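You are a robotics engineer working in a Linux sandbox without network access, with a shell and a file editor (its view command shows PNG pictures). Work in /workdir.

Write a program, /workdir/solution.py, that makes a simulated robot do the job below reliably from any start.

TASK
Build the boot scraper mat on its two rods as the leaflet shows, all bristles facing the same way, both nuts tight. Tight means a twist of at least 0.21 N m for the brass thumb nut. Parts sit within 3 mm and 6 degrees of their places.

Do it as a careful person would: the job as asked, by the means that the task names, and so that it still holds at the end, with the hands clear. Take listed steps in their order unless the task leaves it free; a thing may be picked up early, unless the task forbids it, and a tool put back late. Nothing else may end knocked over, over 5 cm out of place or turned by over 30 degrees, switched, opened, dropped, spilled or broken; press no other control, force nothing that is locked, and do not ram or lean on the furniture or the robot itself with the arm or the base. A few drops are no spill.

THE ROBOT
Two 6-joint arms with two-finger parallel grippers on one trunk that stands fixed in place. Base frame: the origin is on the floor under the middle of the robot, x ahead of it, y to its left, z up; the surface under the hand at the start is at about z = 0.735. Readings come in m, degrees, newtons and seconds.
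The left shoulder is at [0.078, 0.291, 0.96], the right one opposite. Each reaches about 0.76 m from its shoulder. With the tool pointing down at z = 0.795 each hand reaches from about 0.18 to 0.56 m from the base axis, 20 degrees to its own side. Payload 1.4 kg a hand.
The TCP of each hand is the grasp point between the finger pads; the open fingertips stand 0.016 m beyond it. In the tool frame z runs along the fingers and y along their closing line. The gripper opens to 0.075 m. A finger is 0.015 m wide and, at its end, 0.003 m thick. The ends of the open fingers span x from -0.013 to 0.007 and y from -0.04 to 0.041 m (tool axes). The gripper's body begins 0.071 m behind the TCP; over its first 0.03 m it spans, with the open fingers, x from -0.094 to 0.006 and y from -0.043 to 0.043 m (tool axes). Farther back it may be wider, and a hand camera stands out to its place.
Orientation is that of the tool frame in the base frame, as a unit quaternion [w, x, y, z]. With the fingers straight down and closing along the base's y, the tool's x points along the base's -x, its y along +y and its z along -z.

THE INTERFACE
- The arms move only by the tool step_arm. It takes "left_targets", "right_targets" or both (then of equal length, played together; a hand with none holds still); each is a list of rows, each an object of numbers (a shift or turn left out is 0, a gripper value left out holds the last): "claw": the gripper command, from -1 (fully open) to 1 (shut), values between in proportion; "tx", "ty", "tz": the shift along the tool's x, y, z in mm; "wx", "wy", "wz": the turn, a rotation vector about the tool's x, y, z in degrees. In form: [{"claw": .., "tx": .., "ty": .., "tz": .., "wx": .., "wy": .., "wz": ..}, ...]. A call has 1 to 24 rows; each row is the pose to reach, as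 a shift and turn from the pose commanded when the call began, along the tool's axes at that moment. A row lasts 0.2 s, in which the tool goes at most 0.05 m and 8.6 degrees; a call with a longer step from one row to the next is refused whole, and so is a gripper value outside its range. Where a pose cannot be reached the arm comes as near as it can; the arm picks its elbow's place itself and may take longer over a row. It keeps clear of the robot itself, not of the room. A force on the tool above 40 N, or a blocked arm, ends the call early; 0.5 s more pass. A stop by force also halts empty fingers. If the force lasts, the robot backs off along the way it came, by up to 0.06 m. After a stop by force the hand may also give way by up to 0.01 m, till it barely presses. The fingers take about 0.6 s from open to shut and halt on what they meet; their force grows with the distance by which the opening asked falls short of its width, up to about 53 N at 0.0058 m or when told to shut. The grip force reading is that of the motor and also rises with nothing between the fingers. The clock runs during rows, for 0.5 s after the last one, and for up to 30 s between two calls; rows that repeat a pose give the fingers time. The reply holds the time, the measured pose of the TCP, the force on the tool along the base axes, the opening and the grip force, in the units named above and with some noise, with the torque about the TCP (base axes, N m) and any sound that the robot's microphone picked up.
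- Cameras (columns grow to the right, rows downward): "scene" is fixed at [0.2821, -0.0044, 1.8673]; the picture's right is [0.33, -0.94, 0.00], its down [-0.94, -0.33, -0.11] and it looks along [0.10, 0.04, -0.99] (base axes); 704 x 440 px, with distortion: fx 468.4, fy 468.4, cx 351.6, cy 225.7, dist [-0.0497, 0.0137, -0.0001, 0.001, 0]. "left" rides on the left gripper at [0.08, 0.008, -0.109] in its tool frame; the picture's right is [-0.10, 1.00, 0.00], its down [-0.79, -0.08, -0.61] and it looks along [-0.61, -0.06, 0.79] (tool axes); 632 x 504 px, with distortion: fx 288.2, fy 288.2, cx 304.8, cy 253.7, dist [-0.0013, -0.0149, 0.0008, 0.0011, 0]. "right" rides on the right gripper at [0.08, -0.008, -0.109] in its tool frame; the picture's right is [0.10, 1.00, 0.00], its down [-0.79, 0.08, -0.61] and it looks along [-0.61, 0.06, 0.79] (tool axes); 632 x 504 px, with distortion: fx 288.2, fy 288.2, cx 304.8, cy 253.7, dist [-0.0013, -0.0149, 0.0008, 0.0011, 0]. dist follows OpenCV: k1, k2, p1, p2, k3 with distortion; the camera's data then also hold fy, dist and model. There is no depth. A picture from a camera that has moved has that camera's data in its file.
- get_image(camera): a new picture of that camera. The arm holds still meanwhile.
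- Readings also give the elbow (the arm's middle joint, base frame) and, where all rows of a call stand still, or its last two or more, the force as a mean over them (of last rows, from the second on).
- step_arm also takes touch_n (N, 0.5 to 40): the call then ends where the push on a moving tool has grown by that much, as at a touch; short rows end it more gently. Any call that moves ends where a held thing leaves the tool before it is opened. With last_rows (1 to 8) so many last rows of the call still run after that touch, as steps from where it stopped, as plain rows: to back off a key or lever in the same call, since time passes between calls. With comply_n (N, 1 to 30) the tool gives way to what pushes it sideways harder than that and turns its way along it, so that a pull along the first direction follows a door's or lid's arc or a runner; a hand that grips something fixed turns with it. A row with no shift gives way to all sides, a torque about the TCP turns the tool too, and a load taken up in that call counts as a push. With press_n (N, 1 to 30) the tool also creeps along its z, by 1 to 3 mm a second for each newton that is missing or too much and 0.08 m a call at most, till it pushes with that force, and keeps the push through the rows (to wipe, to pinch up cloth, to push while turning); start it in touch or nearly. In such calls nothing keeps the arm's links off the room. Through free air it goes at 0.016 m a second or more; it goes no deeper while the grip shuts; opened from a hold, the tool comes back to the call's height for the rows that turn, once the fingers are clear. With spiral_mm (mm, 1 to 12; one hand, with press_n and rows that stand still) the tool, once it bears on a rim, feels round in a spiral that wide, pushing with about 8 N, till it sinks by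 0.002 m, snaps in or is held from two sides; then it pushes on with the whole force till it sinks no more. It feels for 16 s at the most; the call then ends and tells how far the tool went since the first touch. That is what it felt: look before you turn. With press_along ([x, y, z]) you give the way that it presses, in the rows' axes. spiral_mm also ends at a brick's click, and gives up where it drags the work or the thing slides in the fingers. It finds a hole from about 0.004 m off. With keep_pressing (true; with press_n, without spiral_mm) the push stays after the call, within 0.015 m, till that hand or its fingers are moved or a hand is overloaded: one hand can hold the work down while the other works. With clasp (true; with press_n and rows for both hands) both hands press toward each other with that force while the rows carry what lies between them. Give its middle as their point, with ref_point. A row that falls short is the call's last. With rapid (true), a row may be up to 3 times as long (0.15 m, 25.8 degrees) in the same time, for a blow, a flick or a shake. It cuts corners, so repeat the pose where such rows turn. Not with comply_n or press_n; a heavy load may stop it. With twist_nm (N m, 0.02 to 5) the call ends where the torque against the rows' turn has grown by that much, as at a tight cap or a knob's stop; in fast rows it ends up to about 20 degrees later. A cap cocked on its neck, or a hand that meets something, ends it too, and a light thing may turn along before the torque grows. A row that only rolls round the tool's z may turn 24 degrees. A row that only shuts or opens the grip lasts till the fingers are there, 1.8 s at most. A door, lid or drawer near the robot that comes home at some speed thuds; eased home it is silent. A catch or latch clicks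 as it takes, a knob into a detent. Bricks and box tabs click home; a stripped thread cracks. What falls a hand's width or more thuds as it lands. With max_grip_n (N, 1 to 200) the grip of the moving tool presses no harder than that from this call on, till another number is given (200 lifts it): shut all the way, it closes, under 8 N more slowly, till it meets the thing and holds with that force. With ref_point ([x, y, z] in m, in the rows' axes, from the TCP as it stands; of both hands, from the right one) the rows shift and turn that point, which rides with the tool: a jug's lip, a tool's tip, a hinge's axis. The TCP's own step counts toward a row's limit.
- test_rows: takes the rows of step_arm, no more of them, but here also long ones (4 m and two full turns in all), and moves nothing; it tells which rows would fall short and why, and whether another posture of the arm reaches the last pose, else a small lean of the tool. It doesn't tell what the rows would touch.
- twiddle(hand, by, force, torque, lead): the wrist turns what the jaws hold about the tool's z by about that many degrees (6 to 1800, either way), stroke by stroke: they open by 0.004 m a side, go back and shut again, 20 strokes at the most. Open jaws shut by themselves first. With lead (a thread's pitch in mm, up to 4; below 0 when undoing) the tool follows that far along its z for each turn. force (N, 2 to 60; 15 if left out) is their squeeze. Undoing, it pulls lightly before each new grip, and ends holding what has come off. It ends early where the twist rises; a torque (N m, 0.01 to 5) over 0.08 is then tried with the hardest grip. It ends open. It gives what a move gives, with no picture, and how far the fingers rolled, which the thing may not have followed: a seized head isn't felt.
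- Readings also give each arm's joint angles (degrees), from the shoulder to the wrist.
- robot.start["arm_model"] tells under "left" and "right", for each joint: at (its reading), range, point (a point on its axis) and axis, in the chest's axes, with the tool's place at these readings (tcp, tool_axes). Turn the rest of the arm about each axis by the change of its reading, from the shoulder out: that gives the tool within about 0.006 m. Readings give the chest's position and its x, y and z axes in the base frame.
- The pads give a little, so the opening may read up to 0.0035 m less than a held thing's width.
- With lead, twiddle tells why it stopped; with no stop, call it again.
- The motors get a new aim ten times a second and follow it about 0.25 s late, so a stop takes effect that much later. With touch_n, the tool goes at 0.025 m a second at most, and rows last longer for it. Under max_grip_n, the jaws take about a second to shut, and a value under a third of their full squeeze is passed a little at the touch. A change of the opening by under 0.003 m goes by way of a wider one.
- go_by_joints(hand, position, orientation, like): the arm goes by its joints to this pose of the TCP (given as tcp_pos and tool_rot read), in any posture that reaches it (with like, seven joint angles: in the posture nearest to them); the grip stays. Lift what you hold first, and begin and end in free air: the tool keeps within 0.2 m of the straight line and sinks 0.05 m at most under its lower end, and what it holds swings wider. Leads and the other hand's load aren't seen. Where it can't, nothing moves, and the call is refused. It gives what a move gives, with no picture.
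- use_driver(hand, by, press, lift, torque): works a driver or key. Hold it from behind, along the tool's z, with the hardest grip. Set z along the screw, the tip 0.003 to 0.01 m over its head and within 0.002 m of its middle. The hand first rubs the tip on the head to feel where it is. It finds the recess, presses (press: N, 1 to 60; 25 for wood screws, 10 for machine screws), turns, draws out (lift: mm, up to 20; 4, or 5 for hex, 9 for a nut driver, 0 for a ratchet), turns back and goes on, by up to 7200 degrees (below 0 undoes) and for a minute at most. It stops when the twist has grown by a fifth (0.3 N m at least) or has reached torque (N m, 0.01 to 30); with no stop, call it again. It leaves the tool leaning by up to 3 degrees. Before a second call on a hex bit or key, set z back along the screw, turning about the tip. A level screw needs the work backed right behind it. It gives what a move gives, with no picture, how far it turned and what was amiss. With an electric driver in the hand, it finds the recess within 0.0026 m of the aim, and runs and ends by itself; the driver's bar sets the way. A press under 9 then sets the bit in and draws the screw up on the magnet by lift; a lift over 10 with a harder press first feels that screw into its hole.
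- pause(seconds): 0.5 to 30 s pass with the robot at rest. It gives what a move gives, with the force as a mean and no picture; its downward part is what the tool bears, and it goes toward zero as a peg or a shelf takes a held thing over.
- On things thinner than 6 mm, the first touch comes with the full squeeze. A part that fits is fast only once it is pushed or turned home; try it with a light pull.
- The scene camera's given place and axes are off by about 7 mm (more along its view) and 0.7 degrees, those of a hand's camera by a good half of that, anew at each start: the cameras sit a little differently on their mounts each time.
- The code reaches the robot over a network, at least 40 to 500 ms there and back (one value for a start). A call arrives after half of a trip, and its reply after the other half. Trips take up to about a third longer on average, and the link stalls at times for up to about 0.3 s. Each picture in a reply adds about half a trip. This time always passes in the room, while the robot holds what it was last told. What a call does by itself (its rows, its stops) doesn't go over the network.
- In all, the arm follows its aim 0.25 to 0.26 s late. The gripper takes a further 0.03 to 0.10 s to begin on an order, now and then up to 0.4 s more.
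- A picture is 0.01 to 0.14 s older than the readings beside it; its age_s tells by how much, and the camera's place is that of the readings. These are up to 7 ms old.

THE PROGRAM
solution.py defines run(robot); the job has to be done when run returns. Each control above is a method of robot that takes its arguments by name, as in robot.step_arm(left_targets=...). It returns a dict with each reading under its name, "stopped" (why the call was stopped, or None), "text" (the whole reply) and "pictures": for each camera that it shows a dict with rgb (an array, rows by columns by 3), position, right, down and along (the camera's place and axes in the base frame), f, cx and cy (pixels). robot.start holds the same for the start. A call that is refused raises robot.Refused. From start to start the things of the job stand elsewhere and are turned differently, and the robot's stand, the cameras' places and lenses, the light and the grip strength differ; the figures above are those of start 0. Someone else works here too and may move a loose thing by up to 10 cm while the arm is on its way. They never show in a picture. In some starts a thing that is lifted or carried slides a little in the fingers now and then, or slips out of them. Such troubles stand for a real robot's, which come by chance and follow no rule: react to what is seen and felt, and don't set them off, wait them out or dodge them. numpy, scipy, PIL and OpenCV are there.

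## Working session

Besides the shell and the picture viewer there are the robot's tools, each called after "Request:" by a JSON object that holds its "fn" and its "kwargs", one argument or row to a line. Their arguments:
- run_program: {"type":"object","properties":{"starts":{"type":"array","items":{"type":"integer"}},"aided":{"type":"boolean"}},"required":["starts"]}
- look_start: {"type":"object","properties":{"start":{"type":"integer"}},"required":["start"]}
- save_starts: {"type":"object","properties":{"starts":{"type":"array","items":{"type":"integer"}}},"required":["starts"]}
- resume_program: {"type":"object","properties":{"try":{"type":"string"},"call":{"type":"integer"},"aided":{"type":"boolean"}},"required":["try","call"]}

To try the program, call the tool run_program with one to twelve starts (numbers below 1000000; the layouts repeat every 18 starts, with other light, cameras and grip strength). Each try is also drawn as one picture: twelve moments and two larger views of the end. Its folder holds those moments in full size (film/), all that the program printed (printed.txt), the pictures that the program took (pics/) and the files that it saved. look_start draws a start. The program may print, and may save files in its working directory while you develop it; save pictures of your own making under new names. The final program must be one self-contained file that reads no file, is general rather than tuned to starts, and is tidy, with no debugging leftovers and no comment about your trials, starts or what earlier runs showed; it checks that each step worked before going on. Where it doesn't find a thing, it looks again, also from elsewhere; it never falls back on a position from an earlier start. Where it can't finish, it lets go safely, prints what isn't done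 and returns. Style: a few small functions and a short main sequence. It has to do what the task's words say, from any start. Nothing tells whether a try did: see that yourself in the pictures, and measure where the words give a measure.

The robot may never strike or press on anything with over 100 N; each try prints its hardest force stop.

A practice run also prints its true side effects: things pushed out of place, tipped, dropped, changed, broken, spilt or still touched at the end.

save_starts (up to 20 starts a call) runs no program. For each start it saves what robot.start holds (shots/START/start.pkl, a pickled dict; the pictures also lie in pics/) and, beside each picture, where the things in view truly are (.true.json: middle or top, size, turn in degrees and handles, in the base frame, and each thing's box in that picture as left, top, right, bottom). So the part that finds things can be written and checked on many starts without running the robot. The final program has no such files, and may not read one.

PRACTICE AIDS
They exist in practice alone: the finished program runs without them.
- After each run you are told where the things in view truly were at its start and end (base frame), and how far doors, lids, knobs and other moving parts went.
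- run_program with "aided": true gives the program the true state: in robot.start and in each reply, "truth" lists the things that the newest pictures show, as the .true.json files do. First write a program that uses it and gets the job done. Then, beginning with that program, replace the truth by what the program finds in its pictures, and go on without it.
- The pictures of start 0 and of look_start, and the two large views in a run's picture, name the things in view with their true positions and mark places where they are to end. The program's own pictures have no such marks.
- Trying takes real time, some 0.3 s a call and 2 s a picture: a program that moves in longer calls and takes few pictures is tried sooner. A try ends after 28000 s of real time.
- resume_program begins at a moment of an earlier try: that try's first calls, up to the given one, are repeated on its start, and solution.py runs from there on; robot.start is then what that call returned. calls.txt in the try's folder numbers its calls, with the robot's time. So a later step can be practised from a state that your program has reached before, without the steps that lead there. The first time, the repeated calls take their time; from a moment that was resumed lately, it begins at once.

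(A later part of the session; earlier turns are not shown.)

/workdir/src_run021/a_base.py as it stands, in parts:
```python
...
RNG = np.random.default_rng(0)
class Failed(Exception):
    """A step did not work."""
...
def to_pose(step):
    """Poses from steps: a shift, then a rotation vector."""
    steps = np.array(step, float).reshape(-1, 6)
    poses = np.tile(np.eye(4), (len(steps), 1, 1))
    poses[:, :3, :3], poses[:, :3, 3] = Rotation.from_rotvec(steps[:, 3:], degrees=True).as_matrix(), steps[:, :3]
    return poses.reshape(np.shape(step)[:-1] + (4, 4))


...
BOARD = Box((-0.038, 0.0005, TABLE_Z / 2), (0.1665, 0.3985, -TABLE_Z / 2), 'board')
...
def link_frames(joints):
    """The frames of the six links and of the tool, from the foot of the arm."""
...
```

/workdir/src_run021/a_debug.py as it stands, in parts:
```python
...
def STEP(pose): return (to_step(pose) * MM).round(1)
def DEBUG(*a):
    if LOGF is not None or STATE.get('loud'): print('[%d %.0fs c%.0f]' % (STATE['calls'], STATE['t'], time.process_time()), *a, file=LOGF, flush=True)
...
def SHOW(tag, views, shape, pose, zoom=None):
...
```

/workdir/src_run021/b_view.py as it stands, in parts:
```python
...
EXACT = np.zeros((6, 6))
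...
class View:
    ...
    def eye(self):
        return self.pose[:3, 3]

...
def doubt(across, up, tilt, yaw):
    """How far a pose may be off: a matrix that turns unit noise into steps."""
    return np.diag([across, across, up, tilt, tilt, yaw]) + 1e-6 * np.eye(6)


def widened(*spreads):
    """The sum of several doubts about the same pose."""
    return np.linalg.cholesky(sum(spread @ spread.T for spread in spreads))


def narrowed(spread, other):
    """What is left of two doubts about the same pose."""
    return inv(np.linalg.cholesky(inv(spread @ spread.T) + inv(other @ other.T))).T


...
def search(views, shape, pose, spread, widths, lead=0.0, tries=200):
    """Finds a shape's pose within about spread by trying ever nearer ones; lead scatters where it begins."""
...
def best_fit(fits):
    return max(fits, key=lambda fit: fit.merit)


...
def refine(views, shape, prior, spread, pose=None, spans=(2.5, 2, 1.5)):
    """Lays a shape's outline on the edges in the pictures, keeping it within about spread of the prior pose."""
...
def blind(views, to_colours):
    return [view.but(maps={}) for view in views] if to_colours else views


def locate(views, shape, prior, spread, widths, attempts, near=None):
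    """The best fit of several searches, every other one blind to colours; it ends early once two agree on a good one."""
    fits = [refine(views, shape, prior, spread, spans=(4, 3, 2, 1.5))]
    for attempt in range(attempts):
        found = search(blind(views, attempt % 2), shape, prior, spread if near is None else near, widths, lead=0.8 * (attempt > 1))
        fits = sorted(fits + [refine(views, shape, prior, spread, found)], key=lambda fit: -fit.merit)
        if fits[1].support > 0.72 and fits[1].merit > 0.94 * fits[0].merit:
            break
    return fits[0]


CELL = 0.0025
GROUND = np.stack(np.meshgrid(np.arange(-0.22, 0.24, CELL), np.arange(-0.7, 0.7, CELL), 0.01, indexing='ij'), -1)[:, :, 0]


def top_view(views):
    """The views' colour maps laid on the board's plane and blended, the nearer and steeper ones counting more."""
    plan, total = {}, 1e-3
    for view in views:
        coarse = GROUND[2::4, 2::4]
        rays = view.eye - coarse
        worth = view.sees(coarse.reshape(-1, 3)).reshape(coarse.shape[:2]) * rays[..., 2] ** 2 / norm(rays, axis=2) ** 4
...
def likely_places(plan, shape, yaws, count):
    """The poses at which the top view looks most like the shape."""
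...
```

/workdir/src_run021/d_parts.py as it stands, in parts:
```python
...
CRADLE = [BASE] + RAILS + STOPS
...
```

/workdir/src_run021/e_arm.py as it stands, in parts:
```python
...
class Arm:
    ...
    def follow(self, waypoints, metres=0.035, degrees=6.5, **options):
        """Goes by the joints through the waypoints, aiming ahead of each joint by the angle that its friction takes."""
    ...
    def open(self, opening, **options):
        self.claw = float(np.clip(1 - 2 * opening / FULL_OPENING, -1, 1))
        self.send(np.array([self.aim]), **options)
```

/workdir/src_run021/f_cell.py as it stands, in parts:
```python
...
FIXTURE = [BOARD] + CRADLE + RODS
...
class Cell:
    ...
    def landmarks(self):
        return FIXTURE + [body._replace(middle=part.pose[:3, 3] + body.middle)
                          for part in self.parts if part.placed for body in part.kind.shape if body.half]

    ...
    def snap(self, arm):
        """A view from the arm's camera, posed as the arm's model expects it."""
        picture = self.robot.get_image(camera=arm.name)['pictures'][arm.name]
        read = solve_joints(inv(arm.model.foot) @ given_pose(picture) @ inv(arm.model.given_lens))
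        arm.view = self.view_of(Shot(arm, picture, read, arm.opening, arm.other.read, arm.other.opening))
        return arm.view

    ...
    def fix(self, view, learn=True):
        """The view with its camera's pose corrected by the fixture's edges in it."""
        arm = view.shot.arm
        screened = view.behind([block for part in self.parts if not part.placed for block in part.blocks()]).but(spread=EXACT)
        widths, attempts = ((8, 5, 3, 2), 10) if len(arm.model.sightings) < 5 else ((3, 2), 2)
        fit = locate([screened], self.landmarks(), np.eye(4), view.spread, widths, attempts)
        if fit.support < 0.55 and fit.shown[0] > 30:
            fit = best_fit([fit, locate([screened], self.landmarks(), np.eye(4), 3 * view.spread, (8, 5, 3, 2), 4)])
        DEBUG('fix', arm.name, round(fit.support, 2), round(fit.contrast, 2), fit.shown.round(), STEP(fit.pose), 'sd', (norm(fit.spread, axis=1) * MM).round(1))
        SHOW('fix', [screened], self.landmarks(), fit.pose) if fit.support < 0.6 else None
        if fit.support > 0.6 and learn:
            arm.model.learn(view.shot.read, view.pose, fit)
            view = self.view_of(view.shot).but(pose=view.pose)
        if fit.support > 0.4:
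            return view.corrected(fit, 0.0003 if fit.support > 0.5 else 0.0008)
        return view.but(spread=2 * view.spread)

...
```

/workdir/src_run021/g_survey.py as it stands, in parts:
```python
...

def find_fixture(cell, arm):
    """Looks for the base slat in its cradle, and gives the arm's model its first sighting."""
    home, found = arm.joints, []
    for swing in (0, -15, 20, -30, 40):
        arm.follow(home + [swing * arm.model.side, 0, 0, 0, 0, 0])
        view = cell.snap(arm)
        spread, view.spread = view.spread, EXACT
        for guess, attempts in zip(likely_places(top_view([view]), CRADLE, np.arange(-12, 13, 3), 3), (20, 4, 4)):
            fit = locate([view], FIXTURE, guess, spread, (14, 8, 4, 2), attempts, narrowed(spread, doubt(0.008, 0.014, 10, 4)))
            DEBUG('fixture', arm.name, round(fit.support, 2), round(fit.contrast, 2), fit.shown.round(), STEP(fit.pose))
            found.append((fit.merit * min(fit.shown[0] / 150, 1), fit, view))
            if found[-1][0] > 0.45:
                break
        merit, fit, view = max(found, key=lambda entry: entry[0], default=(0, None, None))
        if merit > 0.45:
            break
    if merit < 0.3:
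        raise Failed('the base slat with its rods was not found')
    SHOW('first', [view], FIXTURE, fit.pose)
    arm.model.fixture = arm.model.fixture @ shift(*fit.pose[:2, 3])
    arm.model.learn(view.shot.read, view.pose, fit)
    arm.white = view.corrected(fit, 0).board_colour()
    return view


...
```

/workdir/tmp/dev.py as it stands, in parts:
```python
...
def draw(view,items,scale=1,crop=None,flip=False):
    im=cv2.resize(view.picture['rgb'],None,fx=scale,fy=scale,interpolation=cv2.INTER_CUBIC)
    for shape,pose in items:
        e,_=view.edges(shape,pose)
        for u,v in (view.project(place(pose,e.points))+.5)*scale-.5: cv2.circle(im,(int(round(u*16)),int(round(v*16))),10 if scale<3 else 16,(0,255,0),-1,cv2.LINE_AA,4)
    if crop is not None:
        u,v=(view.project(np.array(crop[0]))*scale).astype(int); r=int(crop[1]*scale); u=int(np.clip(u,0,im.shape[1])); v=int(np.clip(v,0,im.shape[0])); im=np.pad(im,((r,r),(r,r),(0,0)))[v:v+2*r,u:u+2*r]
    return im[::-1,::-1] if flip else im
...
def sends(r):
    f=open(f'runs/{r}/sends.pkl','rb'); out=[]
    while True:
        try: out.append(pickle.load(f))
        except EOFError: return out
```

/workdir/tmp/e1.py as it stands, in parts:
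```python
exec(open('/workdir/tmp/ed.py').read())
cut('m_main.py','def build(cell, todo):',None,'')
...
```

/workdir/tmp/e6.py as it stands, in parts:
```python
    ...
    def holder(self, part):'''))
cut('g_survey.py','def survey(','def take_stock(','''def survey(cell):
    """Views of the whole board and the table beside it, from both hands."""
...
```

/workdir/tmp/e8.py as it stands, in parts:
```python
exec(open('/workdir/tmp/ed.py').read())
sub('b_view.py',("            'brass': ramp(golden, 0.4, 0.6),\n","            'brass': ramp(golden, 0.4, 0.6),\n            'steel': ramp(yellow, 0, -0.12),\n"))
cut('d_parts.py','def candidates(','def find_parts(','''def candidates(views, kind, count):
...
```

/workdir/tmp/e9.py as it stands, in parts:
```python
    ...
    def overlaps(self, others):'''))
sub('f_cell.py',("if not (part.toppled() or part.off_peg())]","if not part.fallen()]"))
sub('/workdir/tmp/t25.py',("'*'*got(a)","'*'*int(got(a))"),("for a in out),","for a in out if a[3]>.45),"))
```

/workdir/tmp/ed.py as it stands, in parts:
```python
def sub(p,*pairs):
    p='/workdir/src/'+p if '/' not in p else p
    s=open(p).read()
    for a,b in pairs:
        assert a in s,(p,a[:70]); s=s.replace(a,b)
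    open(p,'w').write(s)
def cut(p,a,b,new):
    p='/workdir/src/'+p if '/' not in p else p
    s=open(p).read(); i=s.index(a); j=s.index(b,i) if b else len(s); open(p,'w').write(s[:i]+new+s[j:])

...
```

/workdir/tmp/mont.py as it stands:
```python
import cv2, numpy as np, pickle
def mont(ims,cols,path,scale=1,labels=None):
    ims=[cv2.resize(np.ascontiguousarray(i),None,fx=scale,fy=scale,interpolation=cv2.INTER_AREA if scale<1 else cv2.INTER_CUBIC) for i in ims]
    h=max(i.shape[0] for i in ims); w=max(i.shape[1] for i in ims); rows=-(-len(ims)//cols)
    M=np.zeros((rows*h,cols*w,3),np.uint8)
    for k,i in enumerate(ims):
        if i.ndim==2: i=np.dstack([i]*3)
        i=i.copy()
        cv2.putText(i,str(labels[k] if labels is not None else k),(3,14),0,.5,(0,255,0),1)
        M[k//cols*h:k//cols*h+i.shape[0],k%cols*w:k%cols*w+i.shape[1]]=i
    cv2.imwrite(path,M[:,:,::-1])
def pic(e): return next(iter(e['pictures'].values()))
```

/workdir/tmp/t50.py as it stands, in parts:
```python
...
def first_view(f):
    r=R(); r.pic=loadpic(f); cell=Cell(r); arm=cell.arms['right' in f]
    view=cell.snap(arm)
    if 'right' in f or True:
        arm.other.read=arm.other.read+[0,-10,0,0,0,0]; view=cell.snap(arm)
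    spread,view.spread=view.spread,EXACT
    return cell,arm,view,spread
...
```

```bash
cd /workdir && cat > tmp/e.py <<'EOF'
exec(open('tmp/ed.py').read())
cut('b_view.py','def locate(','CELL = 0.0025','''def locate(views, shape, prior, spread, widths, attempts, near=None):
    """The best fit of several searches, every other one blind to colours; it ends early once two agree on a good one."""
    fits = [refine(views, shape, prior, spread, spans=(4, 3, 2, 1.5))]
    for attempt in range(attempts):
        found = search(blind(views, attempt % 2), shape, prior, spread if near is None else near, widths, lead=0.8 * (attempt > 1))
        fits = sorted(fits + [refine(views, shape, prior, spread, found)], key=lambda fit: -fit.merit)
        if fits[1].support > 0.72 and fits[1].merit > 0.94 * fits[0].merit:
            break
    return fits[0]


def hop_on(views, shape, prior, spread, fit, hops):
    """Betters a poor fit by hops in the directions in which it is least sure."""
    for _ in range(hops):
        if fit.support < 0.75:
            landing = fit.pose @ to_pose(fit.spread @ RNG.normal(0, RNG.uniform(2, 12), 6))
            fit = best_fit([fit, refine(views, shape, prior, spread, landing, (6, 4, 3, 2, 1.5))])
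    return fit


''')
cut('g_survey.py','def find_fixture(','    SHOW(','''def fit_fixture(view, guess, spread):
    """Fits the fixture near a guess that may be far off along the line of sight: the wooden things first, then with the rods."""
    sight = np.c_[np.r_[(inv(guess) @ view.pose)[:3, 3], 0, 0, 0]]
    near = narrowed(1.5 * spread, widened(doubt(0.011, 0.004, 10, 4), 0.07 * sight))
    rough = search([view], [BOARD] + CRADLE, guess, near, (20, 14, 8, 4), 0.3)
    fit = locate([view], FIXTURE, rough, 2 * spread, (10, 6, 4, 2), 6, 0.5 * near)
    return hop_on([view], FIXTURE, guess, 2 * spread, fit, 40)


def find_fixture(cell, arm):
    """Looks for the base slat in its cradle, and gives the arm's model its first sighting."""
    home, found = arm.joints, []
    for swing in (0, -15, 20, -30, 40, 10, -8):
        arm.follow(home + [swing * arm.model.side, 0, 0, 0, 0, 0])
        view = cell.snap(arm)
        spread, view.spread = view.spread, EXACT
        guesses = likely_places(top_view([view]), CRADLE, np.arange(-12, 13, 3), 3)
        for guess in guesses[:1] * 2 + guesses:
            fit = fit_fixture(view, guess, spread)
            DEBUG('fixture', arm.name, round(fit.support, 2), round(fit.contrast, 2), fit.shown.round(), STEP(fit.pose))
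            found.append((fit.merit * min(fit.shown[0] / 150, 1), fit, view))
            if found[-1][0] > 0.45:
                break
        merit, fit, view = max(found, key=lambda entry: entry[0], default=(0, None, None))
        if merit > 0.45:
            break
    if merit < 0.3:
        raise Failed('the base slat with its rods was not found')
''')
EOF
python3 tmp/e.py; cat > tmp/t51.py <<'EOF'
from t50 import *
for f in sys.argv[1:]:
    cell,arm,view,spread=first_view(f)
    G=likely_places(top_view([view]), CRADLE, np.arange(-12, 13, 3), 3)
    if not G: print(f,'none'); continue
    t=time.time(); F=[]
    for g in G[:1]*2+G:
        F.append(fit_fixture(view,g,spread))
        if F[-1].merit*min(F[-1].shown[0]/150,1)>.45: break
    fit=best_fit(F)
    print(f[5:].replace('/pics/',' '),round(fit.support,2),round(fit.merit,2),fit.shown.round(),STEP(fit.pose),[round(f.support,2) for f in F],round(time.time()-t),flush=True)
EOF
(OMP_NUM_THREADS=1 python3 tmp/t51.py runs/021_start66/pics/0{04,07,13}_left.png shots/9*/pics/000_left.png > tmp/o1.txt &
OMP_NUM_THREADS=1 python3 tmp/t51.py runs/021_start66/pics/0{04,07,13}_left.png shots/9*/pics/000_right.png > tmp/o2.txt; wait); cat tmp/o1.txt tmp/o2.txt
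```

```text
021_start66 004_left.png 0.77 0.52 [427.] [ -44.2 -109.   -40.3    3.     4.8   -0.9] [0.77] 2
021_start66 007_left.png 0.76 0.48 [420.] [-35.9 -99.6 -37.7   4.1   4.1  -0.6] [0.76] 3
021_start66 013_left.png 0.74 0.48 [439.] [-24.3 -94.8 -35.    4.8   2.6  -0.7] [0.74] 5
/9 000_left.png 0.67 0.41 [309.] [ 83.  -32.3  -3.7   0.2  -0.7   1.2] [0.66, 0.65, 0.67, 0.33, 0.36] 26
/900 000_left.png 0.8 0.6 [316.] [  8.2 -54.9  -1.3  -2.2   2.1  -2. ] [0.8] 1
/901 000_left.png 0.73 0.52 [369.] [35.   6.4 16.6 -0.7 -2.6  0.1] [0.73] 5
/902 000_left.png 0.75 0.5 [326.] [ 83.7 -18.1  -6.8   0.    1.9   3. ] [0.75] 3
/903 000_left.png 0.72 0.49 [241.] [105.5 -47.1 -11.    1.    0.1  -4.4] [0.72] 6
/904 000_left.png 0.81 0.59 [282.] [ 30.8 -75.9 -16.    1.    1.7   1.8] [0.81] 1
/905 000_left.png 0.63 0.38 [232.] [  70.7 -240.2  -32.9   -6.1    0.3    2. ] [0.54, 0.63, 0.64, 0.39, 0.42] 29
/906 000_left.png 0.75 0.48 [245.] [ 96.1 -82.3  14.5  -0.4  -2.3   2.1] [0.75] 4
/907 000_left.png 0.89 0.67 [425.] [-73.7 -74.1 -11.4   1.9   2.1   0.8] [0.89] 1
/908 000_left.png 0.73 0.48 [265.] [120.8 -46.   -4.3  -0.8   0.1  -1.4] [0.73] 3
/909 000_left.png 0.74 0.5 [279.] [ 94.3 -29.6  -1.6  -0.6  -1.5   1.1] [0.74] 4
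/910 000_left.png 0.61 0.34 [280.] [ 28.9 -69.4 -18.9  -5.6  -4.6   1.8] [0.61, 0.61, 0.45, 0.35, 0.27] 22
/911 000_left.png 0.84 0.66 [404.] [21.4  3.7 -0.8  0.2 -0.3 -3.4] [0.84] 1
/912 000_left.png 0.77 0.53 [346.] [ -41.2 -112.1  -28.5    2.4    3.7   -2. ] [0.55, 0.56, 0.77] 12
/913 000_left.png 0.7 0.45 [425.] [-21.2 -74.9  -7.3   1.7  -0.3  -0.2] [0.69, 0.69, 0.7] 16
/914 000_left.png 0.42 0.16 [364.] [ 49.4 -78.3 -39.    5.4  -3.5   2.4] [0.42, 0.42, 0.41, 0.28, 0.4] 26
/915 000_left.png 0.75 0.53 [271.] [  81.8 -156.1  -25.    -0.2    3.9    4.1] [0.75] 1
/916 000_left.png 0.78 0.58 [382.] [ 34.7 -49.    9.2  -2.2  -1.8   0.5] [0.78] 1
/917 000_left.png 0.68 0.46 [266.] [116.    5.5  -3.9  -0.6   1.8  -1.2] [0.68] 6
/918 000_left.png 0.74 0.5 [367.] [  8.8 -40.9   0.9  -1.1   2.7  -1.3] [0.74] 3
/919 000_left.png 0.81 0.63 [259.] [35.1 12.9  2.3  0.4 -2.5  0.1] [0.81] 1
021_start66 004_left.png 0.77 0.52 [427.] [ -44.2 -109.   -40.3    3.     4.8   -0.9] [0.77] 2
021_start66 007_left.png 0.76 0.48 [420.] [-35.9 -99.6 -37.7   4.1   4.1  -0.6] [0.76] 2
021_start66 013_left.png 0.74 0.48 [439.] [-24.3 -94.8 -35.    4.8   2.6  -0.7] [0.74] 5
/9 000_right.png 0.76 0.53 [338.] [ 78.6 -33.6  25.6   0.5  -3.6   1.6] [0.76] 3
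/900 000_right.png 0.77 0.48 [274.] [ 29.9 -44.1  16.6   0.3  -0.7  -3.1] [0.77] 5
/901 000_right.png 0.77 0.55 [255.] [35.4 25.9  1.3  1.2 -1.1 -0.3] [0.77] 3
/902 000_right.png 0.71 0.46 [307.] [104.7 -54.5   8.3   0.9   0.4  -4.9] [0.71] 4
/903 000_right.png 0.64 0.4 [300.] [120.9 -47.  -12.   -1.7   1.4  -0.3] [0.64, 0.64, 0.64, 0.64, 0.2] 26
/904 000_right.png 0.63 0.37 [354.] [ 10.  -88.1 -11.4  -1.    4.2  -1.8] [0.62, 0.62, 0.63, 0.21, 0.38] 29
/905 000_right.png 0.85 0.61 [318.] [  19.3 -183.3   -7.2    0.5    1.5   -1.1] [0.85] 3
/906 000_right.png 0.73 0.51 [354.] [ 50.7 -88.6 -17.2  -1.5   2.1   1.8] [0.73] 5
/907 000_right.png 0.85 0.64 [408.] [-79.3 -91.9 -11.   -1.1   1.8   0.2] [0.85] 1
/908 000_right.png 0.7 0.47 [298.] [148.2 -56.4  -0.4  -0.4  -0.3  -2.2] [0.7] 5
/909 000_right.png 0.83 0.62 [272.] [76.4 -6.1 16.1  4.2 -1.8  1.6] [0.46, 0.46, 0.42, 0.83] 16
/910 000_right.png 0.78 0.52 [275.] [-15.8 -28.3  -3.6  -0.1  -0.6   2.6] [0.78] 1
/911 000_right.png 0.68 0.46 [297.] [ 20.3   4.1 -10.   -2.2   0.2   0.4] [0.68] 4
/912 000_right.png 0.77 0.43 [258.] [ -12.8 -134.4   -0.1    0.4   -1.5   -1.7] [0.63, 0.76, 0.77, 0.26, 0.23] 20
/913 000_right.png 0.79 0.38 [243.] [-22.5 -98.1  -2.4  -1.4   1.2  -1.8] [0.79, 0.79, 0.68, 0.33, 0.26] 20
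/914 000_right.png 0.62 0.37 [344.] [ 59.1 -41.3  14.2   1.4  -2.9  -2.1] [0.62, 0.62, 0.62, 0.62, 0.44] 27
/915 000_right.png 0.81 0.58 [261.] [  78.3 -183.1   -8.5   -0.7    0.1    1.5] [0.81] 4
/916 000_right.png 0.77 0.54 [337.] [ 29.2 -46.4  -9.3  -0.9   1.4  -1.2] [0.77] 3
/917 000_right.png 0.74 0.52 [360.] [107.3  19.1 -20.1  -0.7   2.4   1.6] [0.74] 6
/918 000_right.png 0.61 0.3 [289.] [ 31.7 -46.1  -2.8   0.1  -0.6  -2.9] [0.6, 0.61, 0.56, 0.25, 0.21] 26
/919 000_right.png 0.63 0.38 [309.] [ 35.1   7.9 -15.1  -1.8  -0.9   0.1] [0.63, 0.63, 0.63, 0.18, 0.25] 30
```

```bash
cd /workdir && cat > tmp/t53.py <<'EOF'
from t50 import *
ims=[]
for f in sys.argv[1:]:
    cell,arm,view,spread=first_view(f)
    G=likely_places(top_view([view]), CRADLE, np.arange(-12, 13, 3), 3)
    fit=best_fit([fit_fixture(view,G[0],spread) for _ in range(2)])
    print(f,[STEP(g) for g in G],round(fit.support,2),STEP(fit.pose))
    ims.append(draw(view,[(FIXTURE,fit.pose)],1.3,flip=True))
mont(ims,2,'/workdir/tmp/a.png')
EOF
OMP_NUM_THREADS=1 python3 tmp/t53.py shots/914/pics/000_left.png shots/910/pics/000_left.png shots/905/pics/000_left.png shots/918/pics/000_right.png
```

```text
shots/914/pics/000_left.png [array([ 22.5, -32.5,   0. ,   0. ,   0. ,   0. ]), array([ 237.5, -305. ,    0. ,    0. ,    0. ,    0. ]), array([ 237.5, -302.5,    0. ,    0. ,    0. ,    0. ])] 0.63 [ 25.  -41.7  -6.    4.4   1.2   1. ]
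shots/910/pics/000_left.png [array([ 12.5, -50. ,   0. ,   0. ,   0. ,   6. ]), array([ 5. , 92.5,  0. ,  0. ,  0. , -6. ]), array([-150. ,  237.5,    0. ,    0. ,    0. ,   12. ])] 0.62 [ 29.2 -66.7 -18.1  -6.3  -5.4   0.5]
shots/905/pics/000_left.png [array([  42.5, -220. ,    0. ,    0. ,    0. ,    6. ]), array([  55. , -317.5,    0. ,    0. ,    0. ,    6. ]), array([ 140. , -492.5,    0. ,    0. ,    0. ,   12. ])] 0.63 [  69.7 -239.7  -33.    -6.4    0.3    2. ]
shots/918/pics/000_right.png [array([ 32.5, -50. ,   0. ,   0. ,   0. ,  -3. ]), array([120. , 242.5,   0. ,   0. ,   0. ,  -6. ]), array([-110. , -332.5,    0. ,    0. ,    0. ,   12. ])] 0.61 [ 31.7 -46.1  -2.8   0.1  -0.6  -2.9]
```

View /workdir/tmp/a.png

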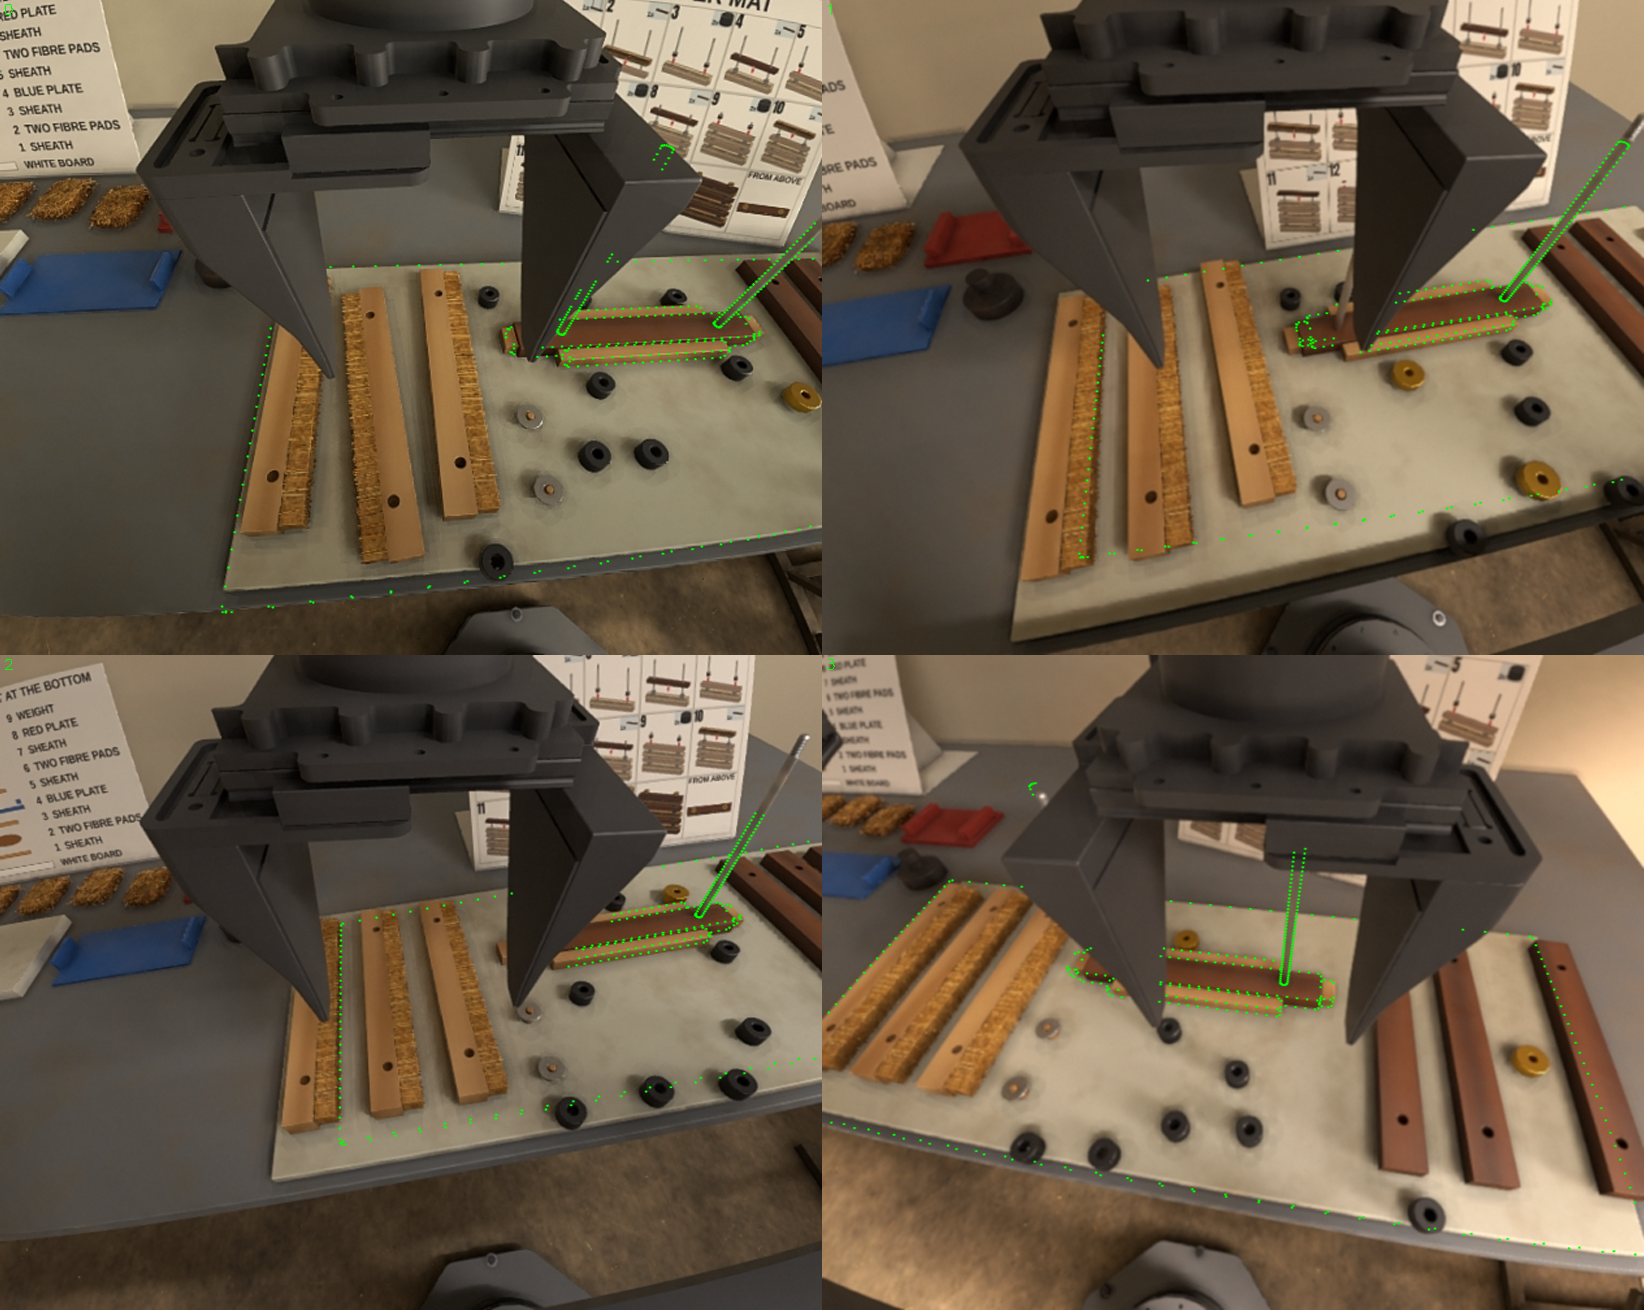

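```bash
cd /workdir && cat > tmp/e.py <<'EOF'
exec(open('tmp/ed.py').read())
cut('g_survey.py','def fit_fixture(','def find_fixture','''def fit_fixture(view, guess, spread):
    """Fits the fixture near a guess that may be far off along the line of sight, beginning with and without the thin rods."""
    sight = np.c_[np.r_[(inv(guess) @ view.pose)[:3, 3], 0, 0, 0]]
    near = narrowed(1.5 * spread, widened(doubt(0.011, 0.004, 10, 4), 0.06 * sight))
    starts = guess, search([view], [BOARD] + CRADLE, guess, near, (20, 14, 8, 4), 0.3)
    fit = best_fit(locate([view], FIXTURE, start, 1.5 * spread, (12, 8, 4, 2), 6, 0.7 * near) for start in starts)
    return hop_on([view], FIXTURE, guess, 1.5 * spread, fit, 30)


''')
sub('g_survey.py',('guesses[:1] * 2 + guesses','guesses[:1] + guesses'))
sub('f_cell.py',('''3 * view.spread, (8, 5, 3, 2), 4)])
''','''3 * view.spread, (8, 5, 3, 2), 4)])
        if len(arm.model.sightings) < 5:
            fit = hop_on([screened], self.landmarks(), np.eye(4), view.spread, fit, 15)
'''))
EOF
python3 tmp/e.py; sed -i 's/G\[:1\]\*2+G/G[:1]+G/' tmp/t51.py
L=$(for d in runs/01[2-6]_* runs/021_*; do ls $d/pics/004_left.png 2>/dev/null; done); R=$(for d in runs/01[2-6]_* runs/021_*; do [ -f $d/pics/004_left.png ] && ls $d/pics/*_right.png | sed -n 2p; done)
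(OMP_NUM_THREADS=1 python3 tmp/t51.py $L > tmp/o1.txt &
OMP_NUM_THREADS=1 python3 tmp/t51.py $R runs/021_start66/pics/0{04,07,13}_left.png > tmp/o2.txt; wait); cat tmp/o1.txt tmp/o2.txt
```

```text
012_start18 004_left.png 0.83 0.63 [390.] [ 11.9 -44.    2.6  -0.9   2.7  -1.1] [0.83] 6
012_start22 004_left.png 0.83 0.62 [365.] [ 24.9 -76.5  -5.1   0.5   1.3   2. ] [0.83] 4
012_start27 004_left.png 0.78 0.55 [426.] [ 91.2 -35.8   5.3  -0.8  -1.1   1.3] [0.78] 4
012_start35 004_left.png 0.77 0.56 [437.] [114.1   6.9 -11.4  -0.2   2.   -1. ] [0.77] 4
014_start37 004_left.png 0.84 0.68 [360.] [44.7 13.4  7.9  0.5 -3.1  0.6] [0.84] 3
014_start38 004_left.png 0.78 0.59 [398.] [ 79.7 -25.8 -14.2  -0.4   2.2   2.8] [0.78] 6
014_start39 004_left.png 0.73 0.47 [338.] [104.2 -46.9  -2.7   1.5  -0.4  -4.2] [0.73] 9
014_start41 004_left.png 0.77 0.47 [258.] [  29.2 -216.1   20.2   -4.     1.3    2.5] [0.77] 8
014_start42 004_left.png 0.76 0.53 [353.] [ 99.  -85.9   9.7  -0.4  -2.2   2. ] [0.76] 4
014_start43 004_left.png 0.81 0.59 [432.] [-78.  -74.2 -15.2   1.4   1.5   0.3] [0.81] 8
014_start44 004_left.png 0.83 0.64 [290.] [135.1 -45.9   1.4  -0.1  -0.8  -1.6] [0.83] 6
014_start46 004_left.png 0.87 0.7 [377.] [ 12.9 -38.5  14.4  -2.9  -3.    4.3] [0.62, 0.87] 16
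014_start48 004_left.png 0.85 0.63 [421.] [ -46.4 -112.5  -26.3    3.     4.9   -1. ] [0.85] 9
014_start49 004_left.png 0.75 0.48 [368.] [-27.4 -77.1  -9.5   1.2   0.7  -0.4] [0.75] 7
014_start51 004_left.png 0.78 0.54 [409.] [  69.4 -164.7  -27.3   -0.6    4.6    3.7] [0.78] 3
014_start52 004_left.png 0.7 0.5 [388.] [ 35.8 -56.3  15.5  -2.8  -2.3  -0.4] [0.7] 9
015_start37 004_left.png 0.82 0.66 [360.] [44.6 13.3  7.7  0.5 -3.   0.6] [0.82] 3
015_start48 004_left.png 0.76 0.52 [423.] [ -41.6 -118.   -34.1    2.1    4.3   -1.7] [0.76] 7
016_start37 004_left.png 0.82 0.65 [360.] [44.3 13.   7.9  0.5 -3.   0.5] [0.82] 2
016_start48 004_left.png 0.81 0.58 [422.] [ -42.4 -115.9  -31.9    2.3    4.4   -1.4] [0.81] 7
021_start56 004_left.png 0.85 0.67 [339.] [ 79.5 -27.2  -4.7  -0.6   2.1   2.7] [0.85] 4
021_start57 004_left.png 0.78 0.56 [394.] [122.8 -46.6  -8.8   1.2  -0.8  -4.2] [0.78] 6
021_start60 004_left.png 0.82 0.61 [358.] [ 95.7 -82.2  12.2  -0.5  -1.8   2.3] [0.82] 5
021_start61 004_left.png 0.83 0.63 [434.] [-75.  -68.7 -13.2   1.6   2.    0.7] [0.83] 7
021_start62 004_left.png 0.72 0.46 [413.] [127.  -48.8   7.6  -0.8  -0.9  -1.8] [0.72] 7
021_start64 004_left.png 0.85 0.66 [391.] [  4.6 -47.5  11.9  -2.   -1.7   4.6] [0.85] 5
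021_start66 004_left.png 0.76 0.53 [427.] [ -45.5 -107.4  -38.     3.1    4.9   -0.7] [0.76] 7
021_start70 004_left.png 0.81 0.62 [403.] [ 41.7 -55.   21.6  -2.7  -2.6   0. ] [0.81] 3
021_start71 004_left.png 0.89 0.72 [370.] [111.8   7.8  -9.4  -0.4   1.7  -1.6] [0.89] 2
012_start18 007_right.png 0.71 0.45 [401.] [ 40.9 -45.   -4.7  -0.2  -1.1  -3.3] [0.71] 8
012_start22 007_right.png 0.72 0.51 [367.] [ 21.4 -91.2 -17.2  -0.5   4.   -2.5] [0.72] 8
012_start27 007_right.png 0.78 0.55 [405.] [78.8  1.6 24.   4.  -2.5  2.5] [0.78] 5
012_start35 007_right.png 0.74 0.52 [361.] [115.8  21.  -17.5  -0.5   2.    1.4] [0.74] 8
014_start37 007_right.png 0.85 0.66 [340.] [37.7 31.   4.9  1.3 -1.4 -0.2] [0.85] 4
014_start38 007_right.png 0.65 0.43 [397.] [108.  -52.3  13.3   1.3  -1.   -4.9] [0.65, 0.65, 0.65, 0.33] 44
014_start39 012_right.png 0.62 0.36 [406.] [116.6 -46.  -19.   -2.1   1.3  -0.3] [0.61, 0.62, 0.26, 0.27] 35
014_start41 016_right.png 0.86 0.63 [411.] [  30.6 -179.7   -6.3    1.     1.1   -1.2] [0.86] 4
014_start42 007_right.png 0.82 0.58 [344.] [ 82.7 -89.5  -6.1  -2.3  -0.3   1.8] [0.82] 6
014_start43 009_right.png 0.85 0.65 [402.] [-80.9 -89.6   1.4  -1.    1.6  -0.9] [0.85] 2
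014_start44 007_right.png 0.71 0.42 [359.] [123.3 -38.6   0.1   1.3  -0.1  -1.9] [0.71, 0.7, 0.22, 0.22] 33
014_start46 007_right.png 0.79 0.51 [300.] [-10.4 -28.9  -3.4  -0.6  -1.2   2.6] [0.79] 4
014_start48 007_right.png 0.83 0.6 [381.] [ -11.7 -131.9    2.1    0.8   -1.9   -2. ] [0.83] 6
014_start49 007_right.png 0.71 0.48 [308.] [-15.6 -90.4  -1.5   0.1   1.4  -2.3] [0.71] 8
014_start51 007_right.png 0.85 0.64 [354.] [  73.4 -178.3    1.    -1.    -0.1    2. ] [0.85] 6
014_start52 007_right.png 0.86 0.67 [393.] [ 26.9 -36.1  -6.1  -0.1   0.9  -1. ] [0.86] 1
015_start37 007_right.png 0.85 0.67 [339.] [37.9 30.9  5.1  1.3 -1.4 -0.2] [0.85] 4
015_start48 009_right.png 0.83 0.6 [382.] [ -11.7 -131.5    2.2    0.8   -1.9   -2. ] [0.83] 6
016_start37 007_right.png 0.84 0.66 [340.] [38.  31.   5.   1.3 -1.4 -0.2] [0.84] 4
016_start48 009_right.png 0.84 0.61 [382.] [ -11.9 -131.5    2.1    0.8   -1.9   -1.9] [0.84] 4
021_start56 007_right.png 0.78 0.57 [392.] [109.7 -57.1   5.4   0.9  -0.1  -4.9] [0.78] 4
021_start57 007_right.png 0.79 0.57 [398.] [115.9 -48.9 -12.9  -1.1   2.1  -0.7] [0.79] 4
021_start60 007_right.png 0.74 0.52 [419.] [ 47.  -93.3  -4.6  -1.7   1.7   1.5] [0.74] 9
021_start61 007_right.png 0.85 0.65 [420.] [-73.8 -92.5  -5.4  -1.3   1.3  -0.1] [0.85] 2
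021_start62 007_right.png 0.71 0.48 [375.] [141.4 -50.4   9.8  -0.1  -1.   -1.8] [0.71] 8
021_start64 007_right.png 0.82 0.57 [371.] [-20.2 -24.2   1.7  -0.4  -0.7   2.7] [0.82] 7
021_start70 007_right.png 0.8 0.58 [306.] [ 20.6 -47.   -5.2  -0.8   1.2  -0.6] [0.8] 5
021_start71 007_right.png 0.81 0.61 [360.] [101.6  12.6 -25.   -1.3   2.7   0.6] [0.81] 7
021_start66 004_left.png 0.76 0.52 [427.] [ -45.5 -107.4  -38.     3.1    5.    -0.7] [0.76] 7
021_start66 007_left.png 0.76 0.48 [420.] [-35.8 -99.6 -37.8   4.1   4.1  -0.6] [0.76] 7
021_start66 013_left.png 0.59 0.32 [438.] [   0.6 -113.6  -66.     0.6    0.1   -5.4] [0.59, 0.57, 0.37, 0.39] 37
```

```bash
cd /workdir && cat runs/021_start62/printed.txt | tail -30; grep -E "send|anchor|FAILED" runs/021_start62/debug.txt | awk -F'[][ ]' '$2>=975' | cut -c1-150 | sed -E 's/ F \[.*//' | awk 'NR%3==0 || /FAILED|anchor/' | head -70
```

```text
    take_stock(cell, survey(cell))
    ~~~~~~~~~~^^^^^^^^^^^^^^^^^^^^
  File "solution.py", line 1290, in take_stock
    views = list(views)
  File "solution.py", line 1270, in survey
    yield from cell.look_down(arm, np.array([x, y * arm.model.side, z]))
  File "solution.py", line 1231, in look_down
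    self.travel(arm, goal)
    ~~~~~~~~~~~^^^^^^^^^^^
  File "solution.py", line 1139, in travel
    self.drive(arm, path, settle)
    ~~~~~~~~~~^^^^^^^^^^^^^^^^^^^
  File "solution.py", line 1144, in drive
    stopped = arm.settle(path, 0.003) if settle else arm.follow(path)
                                                     ~~~~~~~~~~^^^^^^
  File "solution.py", line 992, in follow
    reads = np.vstack([self.read, paced([self.read, *self.model.reading(waypoints)], metres, degrees)])
                                  ~~~~~^^^^^^^^^^^^^^^^^^^^^^^^^^^^^^^^^^^^^^^^^^^^^^^^^^^^^^^^^^^^^^
  File "solution.py", line 904, in paced
    steps = to_step(inv(tools[:-1]) @ tools[1:])
  File "solution.py", line 56, in to_step
    turns = Rotation.from_matrix(pose[..., :3, :3].reshape(-1, 3, 3)).as_rotvec(degrees=True)
            ~~~~~~~~~~~~~~~~~~~~^^^^^^^^^^^^^^^^^^^^^^^^^^^^^^^^^^^^^
  File "scipy/spatial/transform/_rotation.pyx", line 1159, in scipy.spatial.transform._rotation.Rotation.from_matrix
    u, s, vh = gufunc(a, signature=signature)
               ~~~~~~^^^^^^^^^^^^^^^^^^^^^^^^
    raise LinAlgError("SVD did not converge")
numpy.linalg.LinAlgError: SVD did not converge
[977 1725s c335]    send l 21  err [8.3 4.6 4.2]
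[980 1733s c336]    send r 6  err [2.  1.3 8.9]
[984 1738s c336]    send r 8  err [ -1.6  -2.6 -12.2]
[985 1741s c336] FAILED a washer slipped out of the right hand
[986 1745s c336]    send r 14  err [ 0.5  3.9 -9.8]
[987 1745s c336] anchor right [ 0.06  0.07 -0.06  0.12 -0.05  0.07] None
[989 1754s c336]    send l 16  err [8.6 7.7 6.4]
[995 1763s c338]    send l 8  err [ 8.4  4.4 -4.5]
[1001 1774s c340]    send l 12  err [10.1  6.1  4.6]
[1005 1784s c340]    send r 9  err [0.7 1.2 4.3]
[1011 1794s c342]    send r 11  err [1.6 2.9 5.3]
[1014 1797s c352] FAILED no washer is seen
[1015 1811s c352]    send r 15  err [ 2.5 -1.4  1.2]
[1020 1821s c354]    send l 7  err [ 5.8  6.8 -4.8]
[1026 1831s c355]    send l 9  err [ 7.4  2.3 12.8]
[1031 1841s c356]    send r 8  err [ 1.6  0.5 -4. ]
[1037 1851s c358]    send r 11  err [0.2 0.3 3.2]
[1040 1854s c370] FAILED no washer is seen
[1041 1869s c370]    send r 13  err [ 2.3 -1.2  1.6]
[1046 1879s c372]    send l 5  err [6.9 4.2 7.1]
[1052 1892s c375]    send l 17  err [8.3 5.6 2.6]
[1056 1902s c376]    send r 1  err [-0.2 -1.5  2.4]
[1062 1912s c377]    send r 9  err [ 3.2  2.1 -7. ]
[1067 1919s c389] FAILED no washer is seen
[1071 1944s c390]    send l 9  err [11.1  7.4 -2.1]
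[1077 1955s c393]    send l 17  err [10.6  2.6  6.9]
[1082 1969s c394]    send r 19  err [ 0.4 -2.4  5.4]
[1088 1980s c396]    send r 8  err [ 0.5 -1.2 -5.1]
[1093 1987s c407] FAILED no washer is seen
[1096 2008s c407]    send l 4  err [5.6 8.4 3.3]
[1102 2019s c409]    send l 9  err [ 7.1  2.3 -5.7]
[1108 2032s c411]    send l 23  err [9.4 5.7 4.1]
[1112 2042s c412]    send r 8  err [ 3.6  1.  -0.3]
[1118 2052s c414]    send r 12  err [2.3 2.5 5.1]
[1121 2055s c428] FAILED no washer is seen
[1122 2074s c428]    send r 24  err [0.2 0.1 1.6]
[1127 2087s c430]    send l 11  err [ 8.   4.6 -5. ]
[1133 2098s c431]    send l 7  err [11.   2.9 15.1]
[1137 2112s c433]    send r 3  err [-0.9 -2.4  2.4]
[1143 2122s c435]    send r 9  err [-0.5 -3.2  6.7]
[1148 2130s c446] FAILED no washer is seen
[1152 2152s c447]    send l 16  err [11.6  4.5  4.6]
[1158 2164s c449]    send l 15  err [11.4  5.4 10.4]
[1162 2169s c450] FAILED the left arm was stopped: a row fell short
[1163 2169s c450] anchor left [-0.03   nan   nan   nan  0.09  0.05] None
```

```bash
cd /workdir && cat > tmp/t54.py <<'EOF'
from dev import *
for r in sys.argv[1:]:
    S=sends(r)
    for name in ('left','right'):
        E=[(s[0],np.r_[(link_frames(s[3])[-1]-link_frames(s[2][-1])[-1])[:3,3]*1e3, s[3]-s[2][-1]]) for s in S if s[1]==name]
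        n=40
        print(r,name,len(E),' '.join('%d:(%.1f,%.1f,%.1f)'%(E[k][0],*np.nanmedian([e[1] for e in E[k:k+n]],0)[:3]) for k in range(0,len(E),n)))
EOF
OMP_NUM_THREADS=1 python3 tmp/t54.py 021_start62 021_start56 021_start57 021_start64 021_start70; grep -E "anchor" runs/021_start62/debug.txt | cut -c1-100
```

```text
021_start62 left 466 1:(0.8,-0.2,3.2) 79:(-3.4,-2.7,0.9) 240:(-0.6,-1.2,-0.3) 334:(0.2,0.0,-4.8) 391:(-0.2,-0.5,4.2) 520:(-1.1,-0.4,0.1) 617:(2.8,3.4,1.8) 717:(6.8,3.4,-1.1) 843:(5.9,3.0,-3.9) 900:(6.6,3.9,3.5) 951:(7.9,4.2,4.9) 1075:(8.8,5.3,4.2)
021_start62 right 350 2:(0.8,0.7,1.5) 132:(-0.2,-0.4,-6.1) 197:(0.6,-0.4,0.6) 306:(0.2,-0.5,1.4) 469:(0.1,-1.0,1.2) 564:(1.8,-6.1,6.9) 691:(-0.4,0.2,-0.7) 792:(0.2,-0.7,1.8) 1056:(0.4,0.8,1.3)
021_start56 left 298 1:(1.0,2.2,1.7) 257:(1.2,2.1,-1.9) 370:(1.0,3.9,-2.9) 512:(1.8,3.4,-3.4) 696:(1.1,3.1,-1.6) 897:(1.5,2.0,0.1) 937:(1.5,1.8,0.1) 977:(1.8,0.7,1.5)
021_start56 right 578 2:(0.5,-0.8,3.5) 68:(-0.2,-0.8,0.2) 151:(-0.2,-0.7,-1.9) 215:(0.6,0.3,3.1) 317:(-0.9,-0.4,0.9) 402:(-0.3,0.4,2.2) 472:(-0.6,0.2,0.3) 567:(-0.1,0.0,0.6) 650:(-0.9,-0.3,-3.8) 741:(-0.9,-0.2,1.2) 798:(-1.4,0.3,-2.3) 865:(-1.8,0.2,-1.3) 1033:(-0.6,0.5,3.0) 1073:(-0.4,0.7,3.0) 1113:(-0.8,0.4,3.4)
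021_start57 left 651 1:(-1.4,0.4,0.9) 138:(-2.3,-1.1,0.8) 229:(-2.1,-0.2,-6.5) 329:(-2.5,-1.4,-7.2) 385:(-1.7,-0.7,-0.5) 645:(-3.5,2.4,0.6) 797:(-2.8,3.5,-12.8) 867:(-3.6,3.8,-1.3) 919:(-3.8,2.3,2.5) 998:(-4.3,2.5,-10.1) 1108:(-4.2,2.0,-5.3) 1169:(-4.6,2.7,-1.5) 1252:(-2.9,3.0,-0.1) 1300:(-3.1,0.5,2.5) 1340:(-3.2,0.2,2.4) 1380:(0.9,0.3,-2.1) 1420:(0.1,0.2,-3.5)
021_start57 right 587 2:(0.6,0.1,1.7) 106:(0.2,-0.5,-1.8) 169:(0.8,-0.4,-0.0) 282:(0.7,0.1,0.3) 486:(-0.3,-0.6,-13.5) 544:(-0.6,-0.4,-12.4) 610:(-1.0,-0.1,-7.2) 683:(0.0,-0.2,-0.1) 778:(0.2,0.6,-2.0) 963:(-0.1,-0.1,-6.5) 1044:(-0.2,-0.3,2.6) 1269:(-1.7,0.3,0.2) 1481:(-0.4,0.7,3.6) 1521:(-0.3,0.7,3.3) 1561:(0.0,0.5,2.9)
021_start64 left 551 1:(1.0,0.4,0.7) 113:(1.4,0.2,3.5) 200:(0.2,0.4,1.8) 281:(0.0,0.0,1.3) 342:(-0.3,-0.3,-1.6) 404:(0.3,-0.1,2.2) 493:(0.2,-0.3,-6.3) 563:(0.8,-0.4,1.5) 627:(0.9,0.6,-0.0) 727:(1.1,0.3,0.6) 790:(-0.2,0.2,0.8) 842:(0.0,-0.0,0.6) 882:(1.1,-0.3,0.3) 925:(-0.6,1.9,-3.5)
021_start64 right 281 2:(0.3,0.1,0.5) 104:(0.3,0.4,-2.1) 263:(-0.0,-1.8,-2.6) 530:(-0.3,-2.0,-1.9) 684:(1.2,-1.1,-1.0) 995:(0.3,0.6,-0.1) 1035:(0.2,1.0,-0.7) 1077:(2.4,-1.1,1.7)
021_start70 left 442 1:(0.2,0.4,2.8) 169:(-0.1,-1.7,0.9) 279:(1.2,-1.7,4.8) 417:(2.2,-1.9,2.4) 509:(2.2,0.3,1.1) 579:(3.7,0.5,4.1) 661:(1.6,0.2,2.6) 870:(6.1,3.2,3.0) 937:(6.4,3.6,1.8) 977:(6.3,2.3,4.8) 1017:(7.2,1.4,5.6) 1098:(-0.8,0.2,3.2)
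021_start70 right 511 2:(1.5,1.4,3.1) 67:(-0.6,0.6,-0.3) 154:(0.4,0.8,2.6) 220:(0.3,-0.6,1.4) 371:(0.2,-0.9,-2.9) 477:(2.0,-1.4,-4.1) 615:(-0.3,-0.5,-4.5) 700:(-0.2,-1.5,-6.5) 785:(1.2,-0.6,-2.8) 850:(-0.2,-1.6,-2.2) 1090:(-0.3,-0.2,2.0) 1135:(-0.5,-0.3,1.9) 1175:(0.8,0.3,1.1)
[103 252s c66] anchor right [-0.05  0.06  0.06 -0.06  0.12 -0.1 ] None
[287 576s c119] anchor right [ 0.06  0.01  0.13 -0.14 -0.04  0.04] None
[586 1106s c216] anchor left [ 0.07  0.05  0.08 -0.02 -0.13 -0.05] None
[640 1178s c232] anchor left [-0.05  0.01  0.07 -0.09  0.04 -0.04] None
[692 1258s c243] anchor right [ 0.05  0.13  0.06  0.08 -0.11  0.03] None
[765 1397s c260] anchor right [ 0.08 -0.05  0.12 -0.1  -0.16 -0.01] None
[987 1745s c336] anchor right [ 0.06  0.07 -0.06  0.12 -0.05  0.07] None
[1163 2169s c450] anchor left [-0.03   nan   nan   nan  0.09  0.05] None
```

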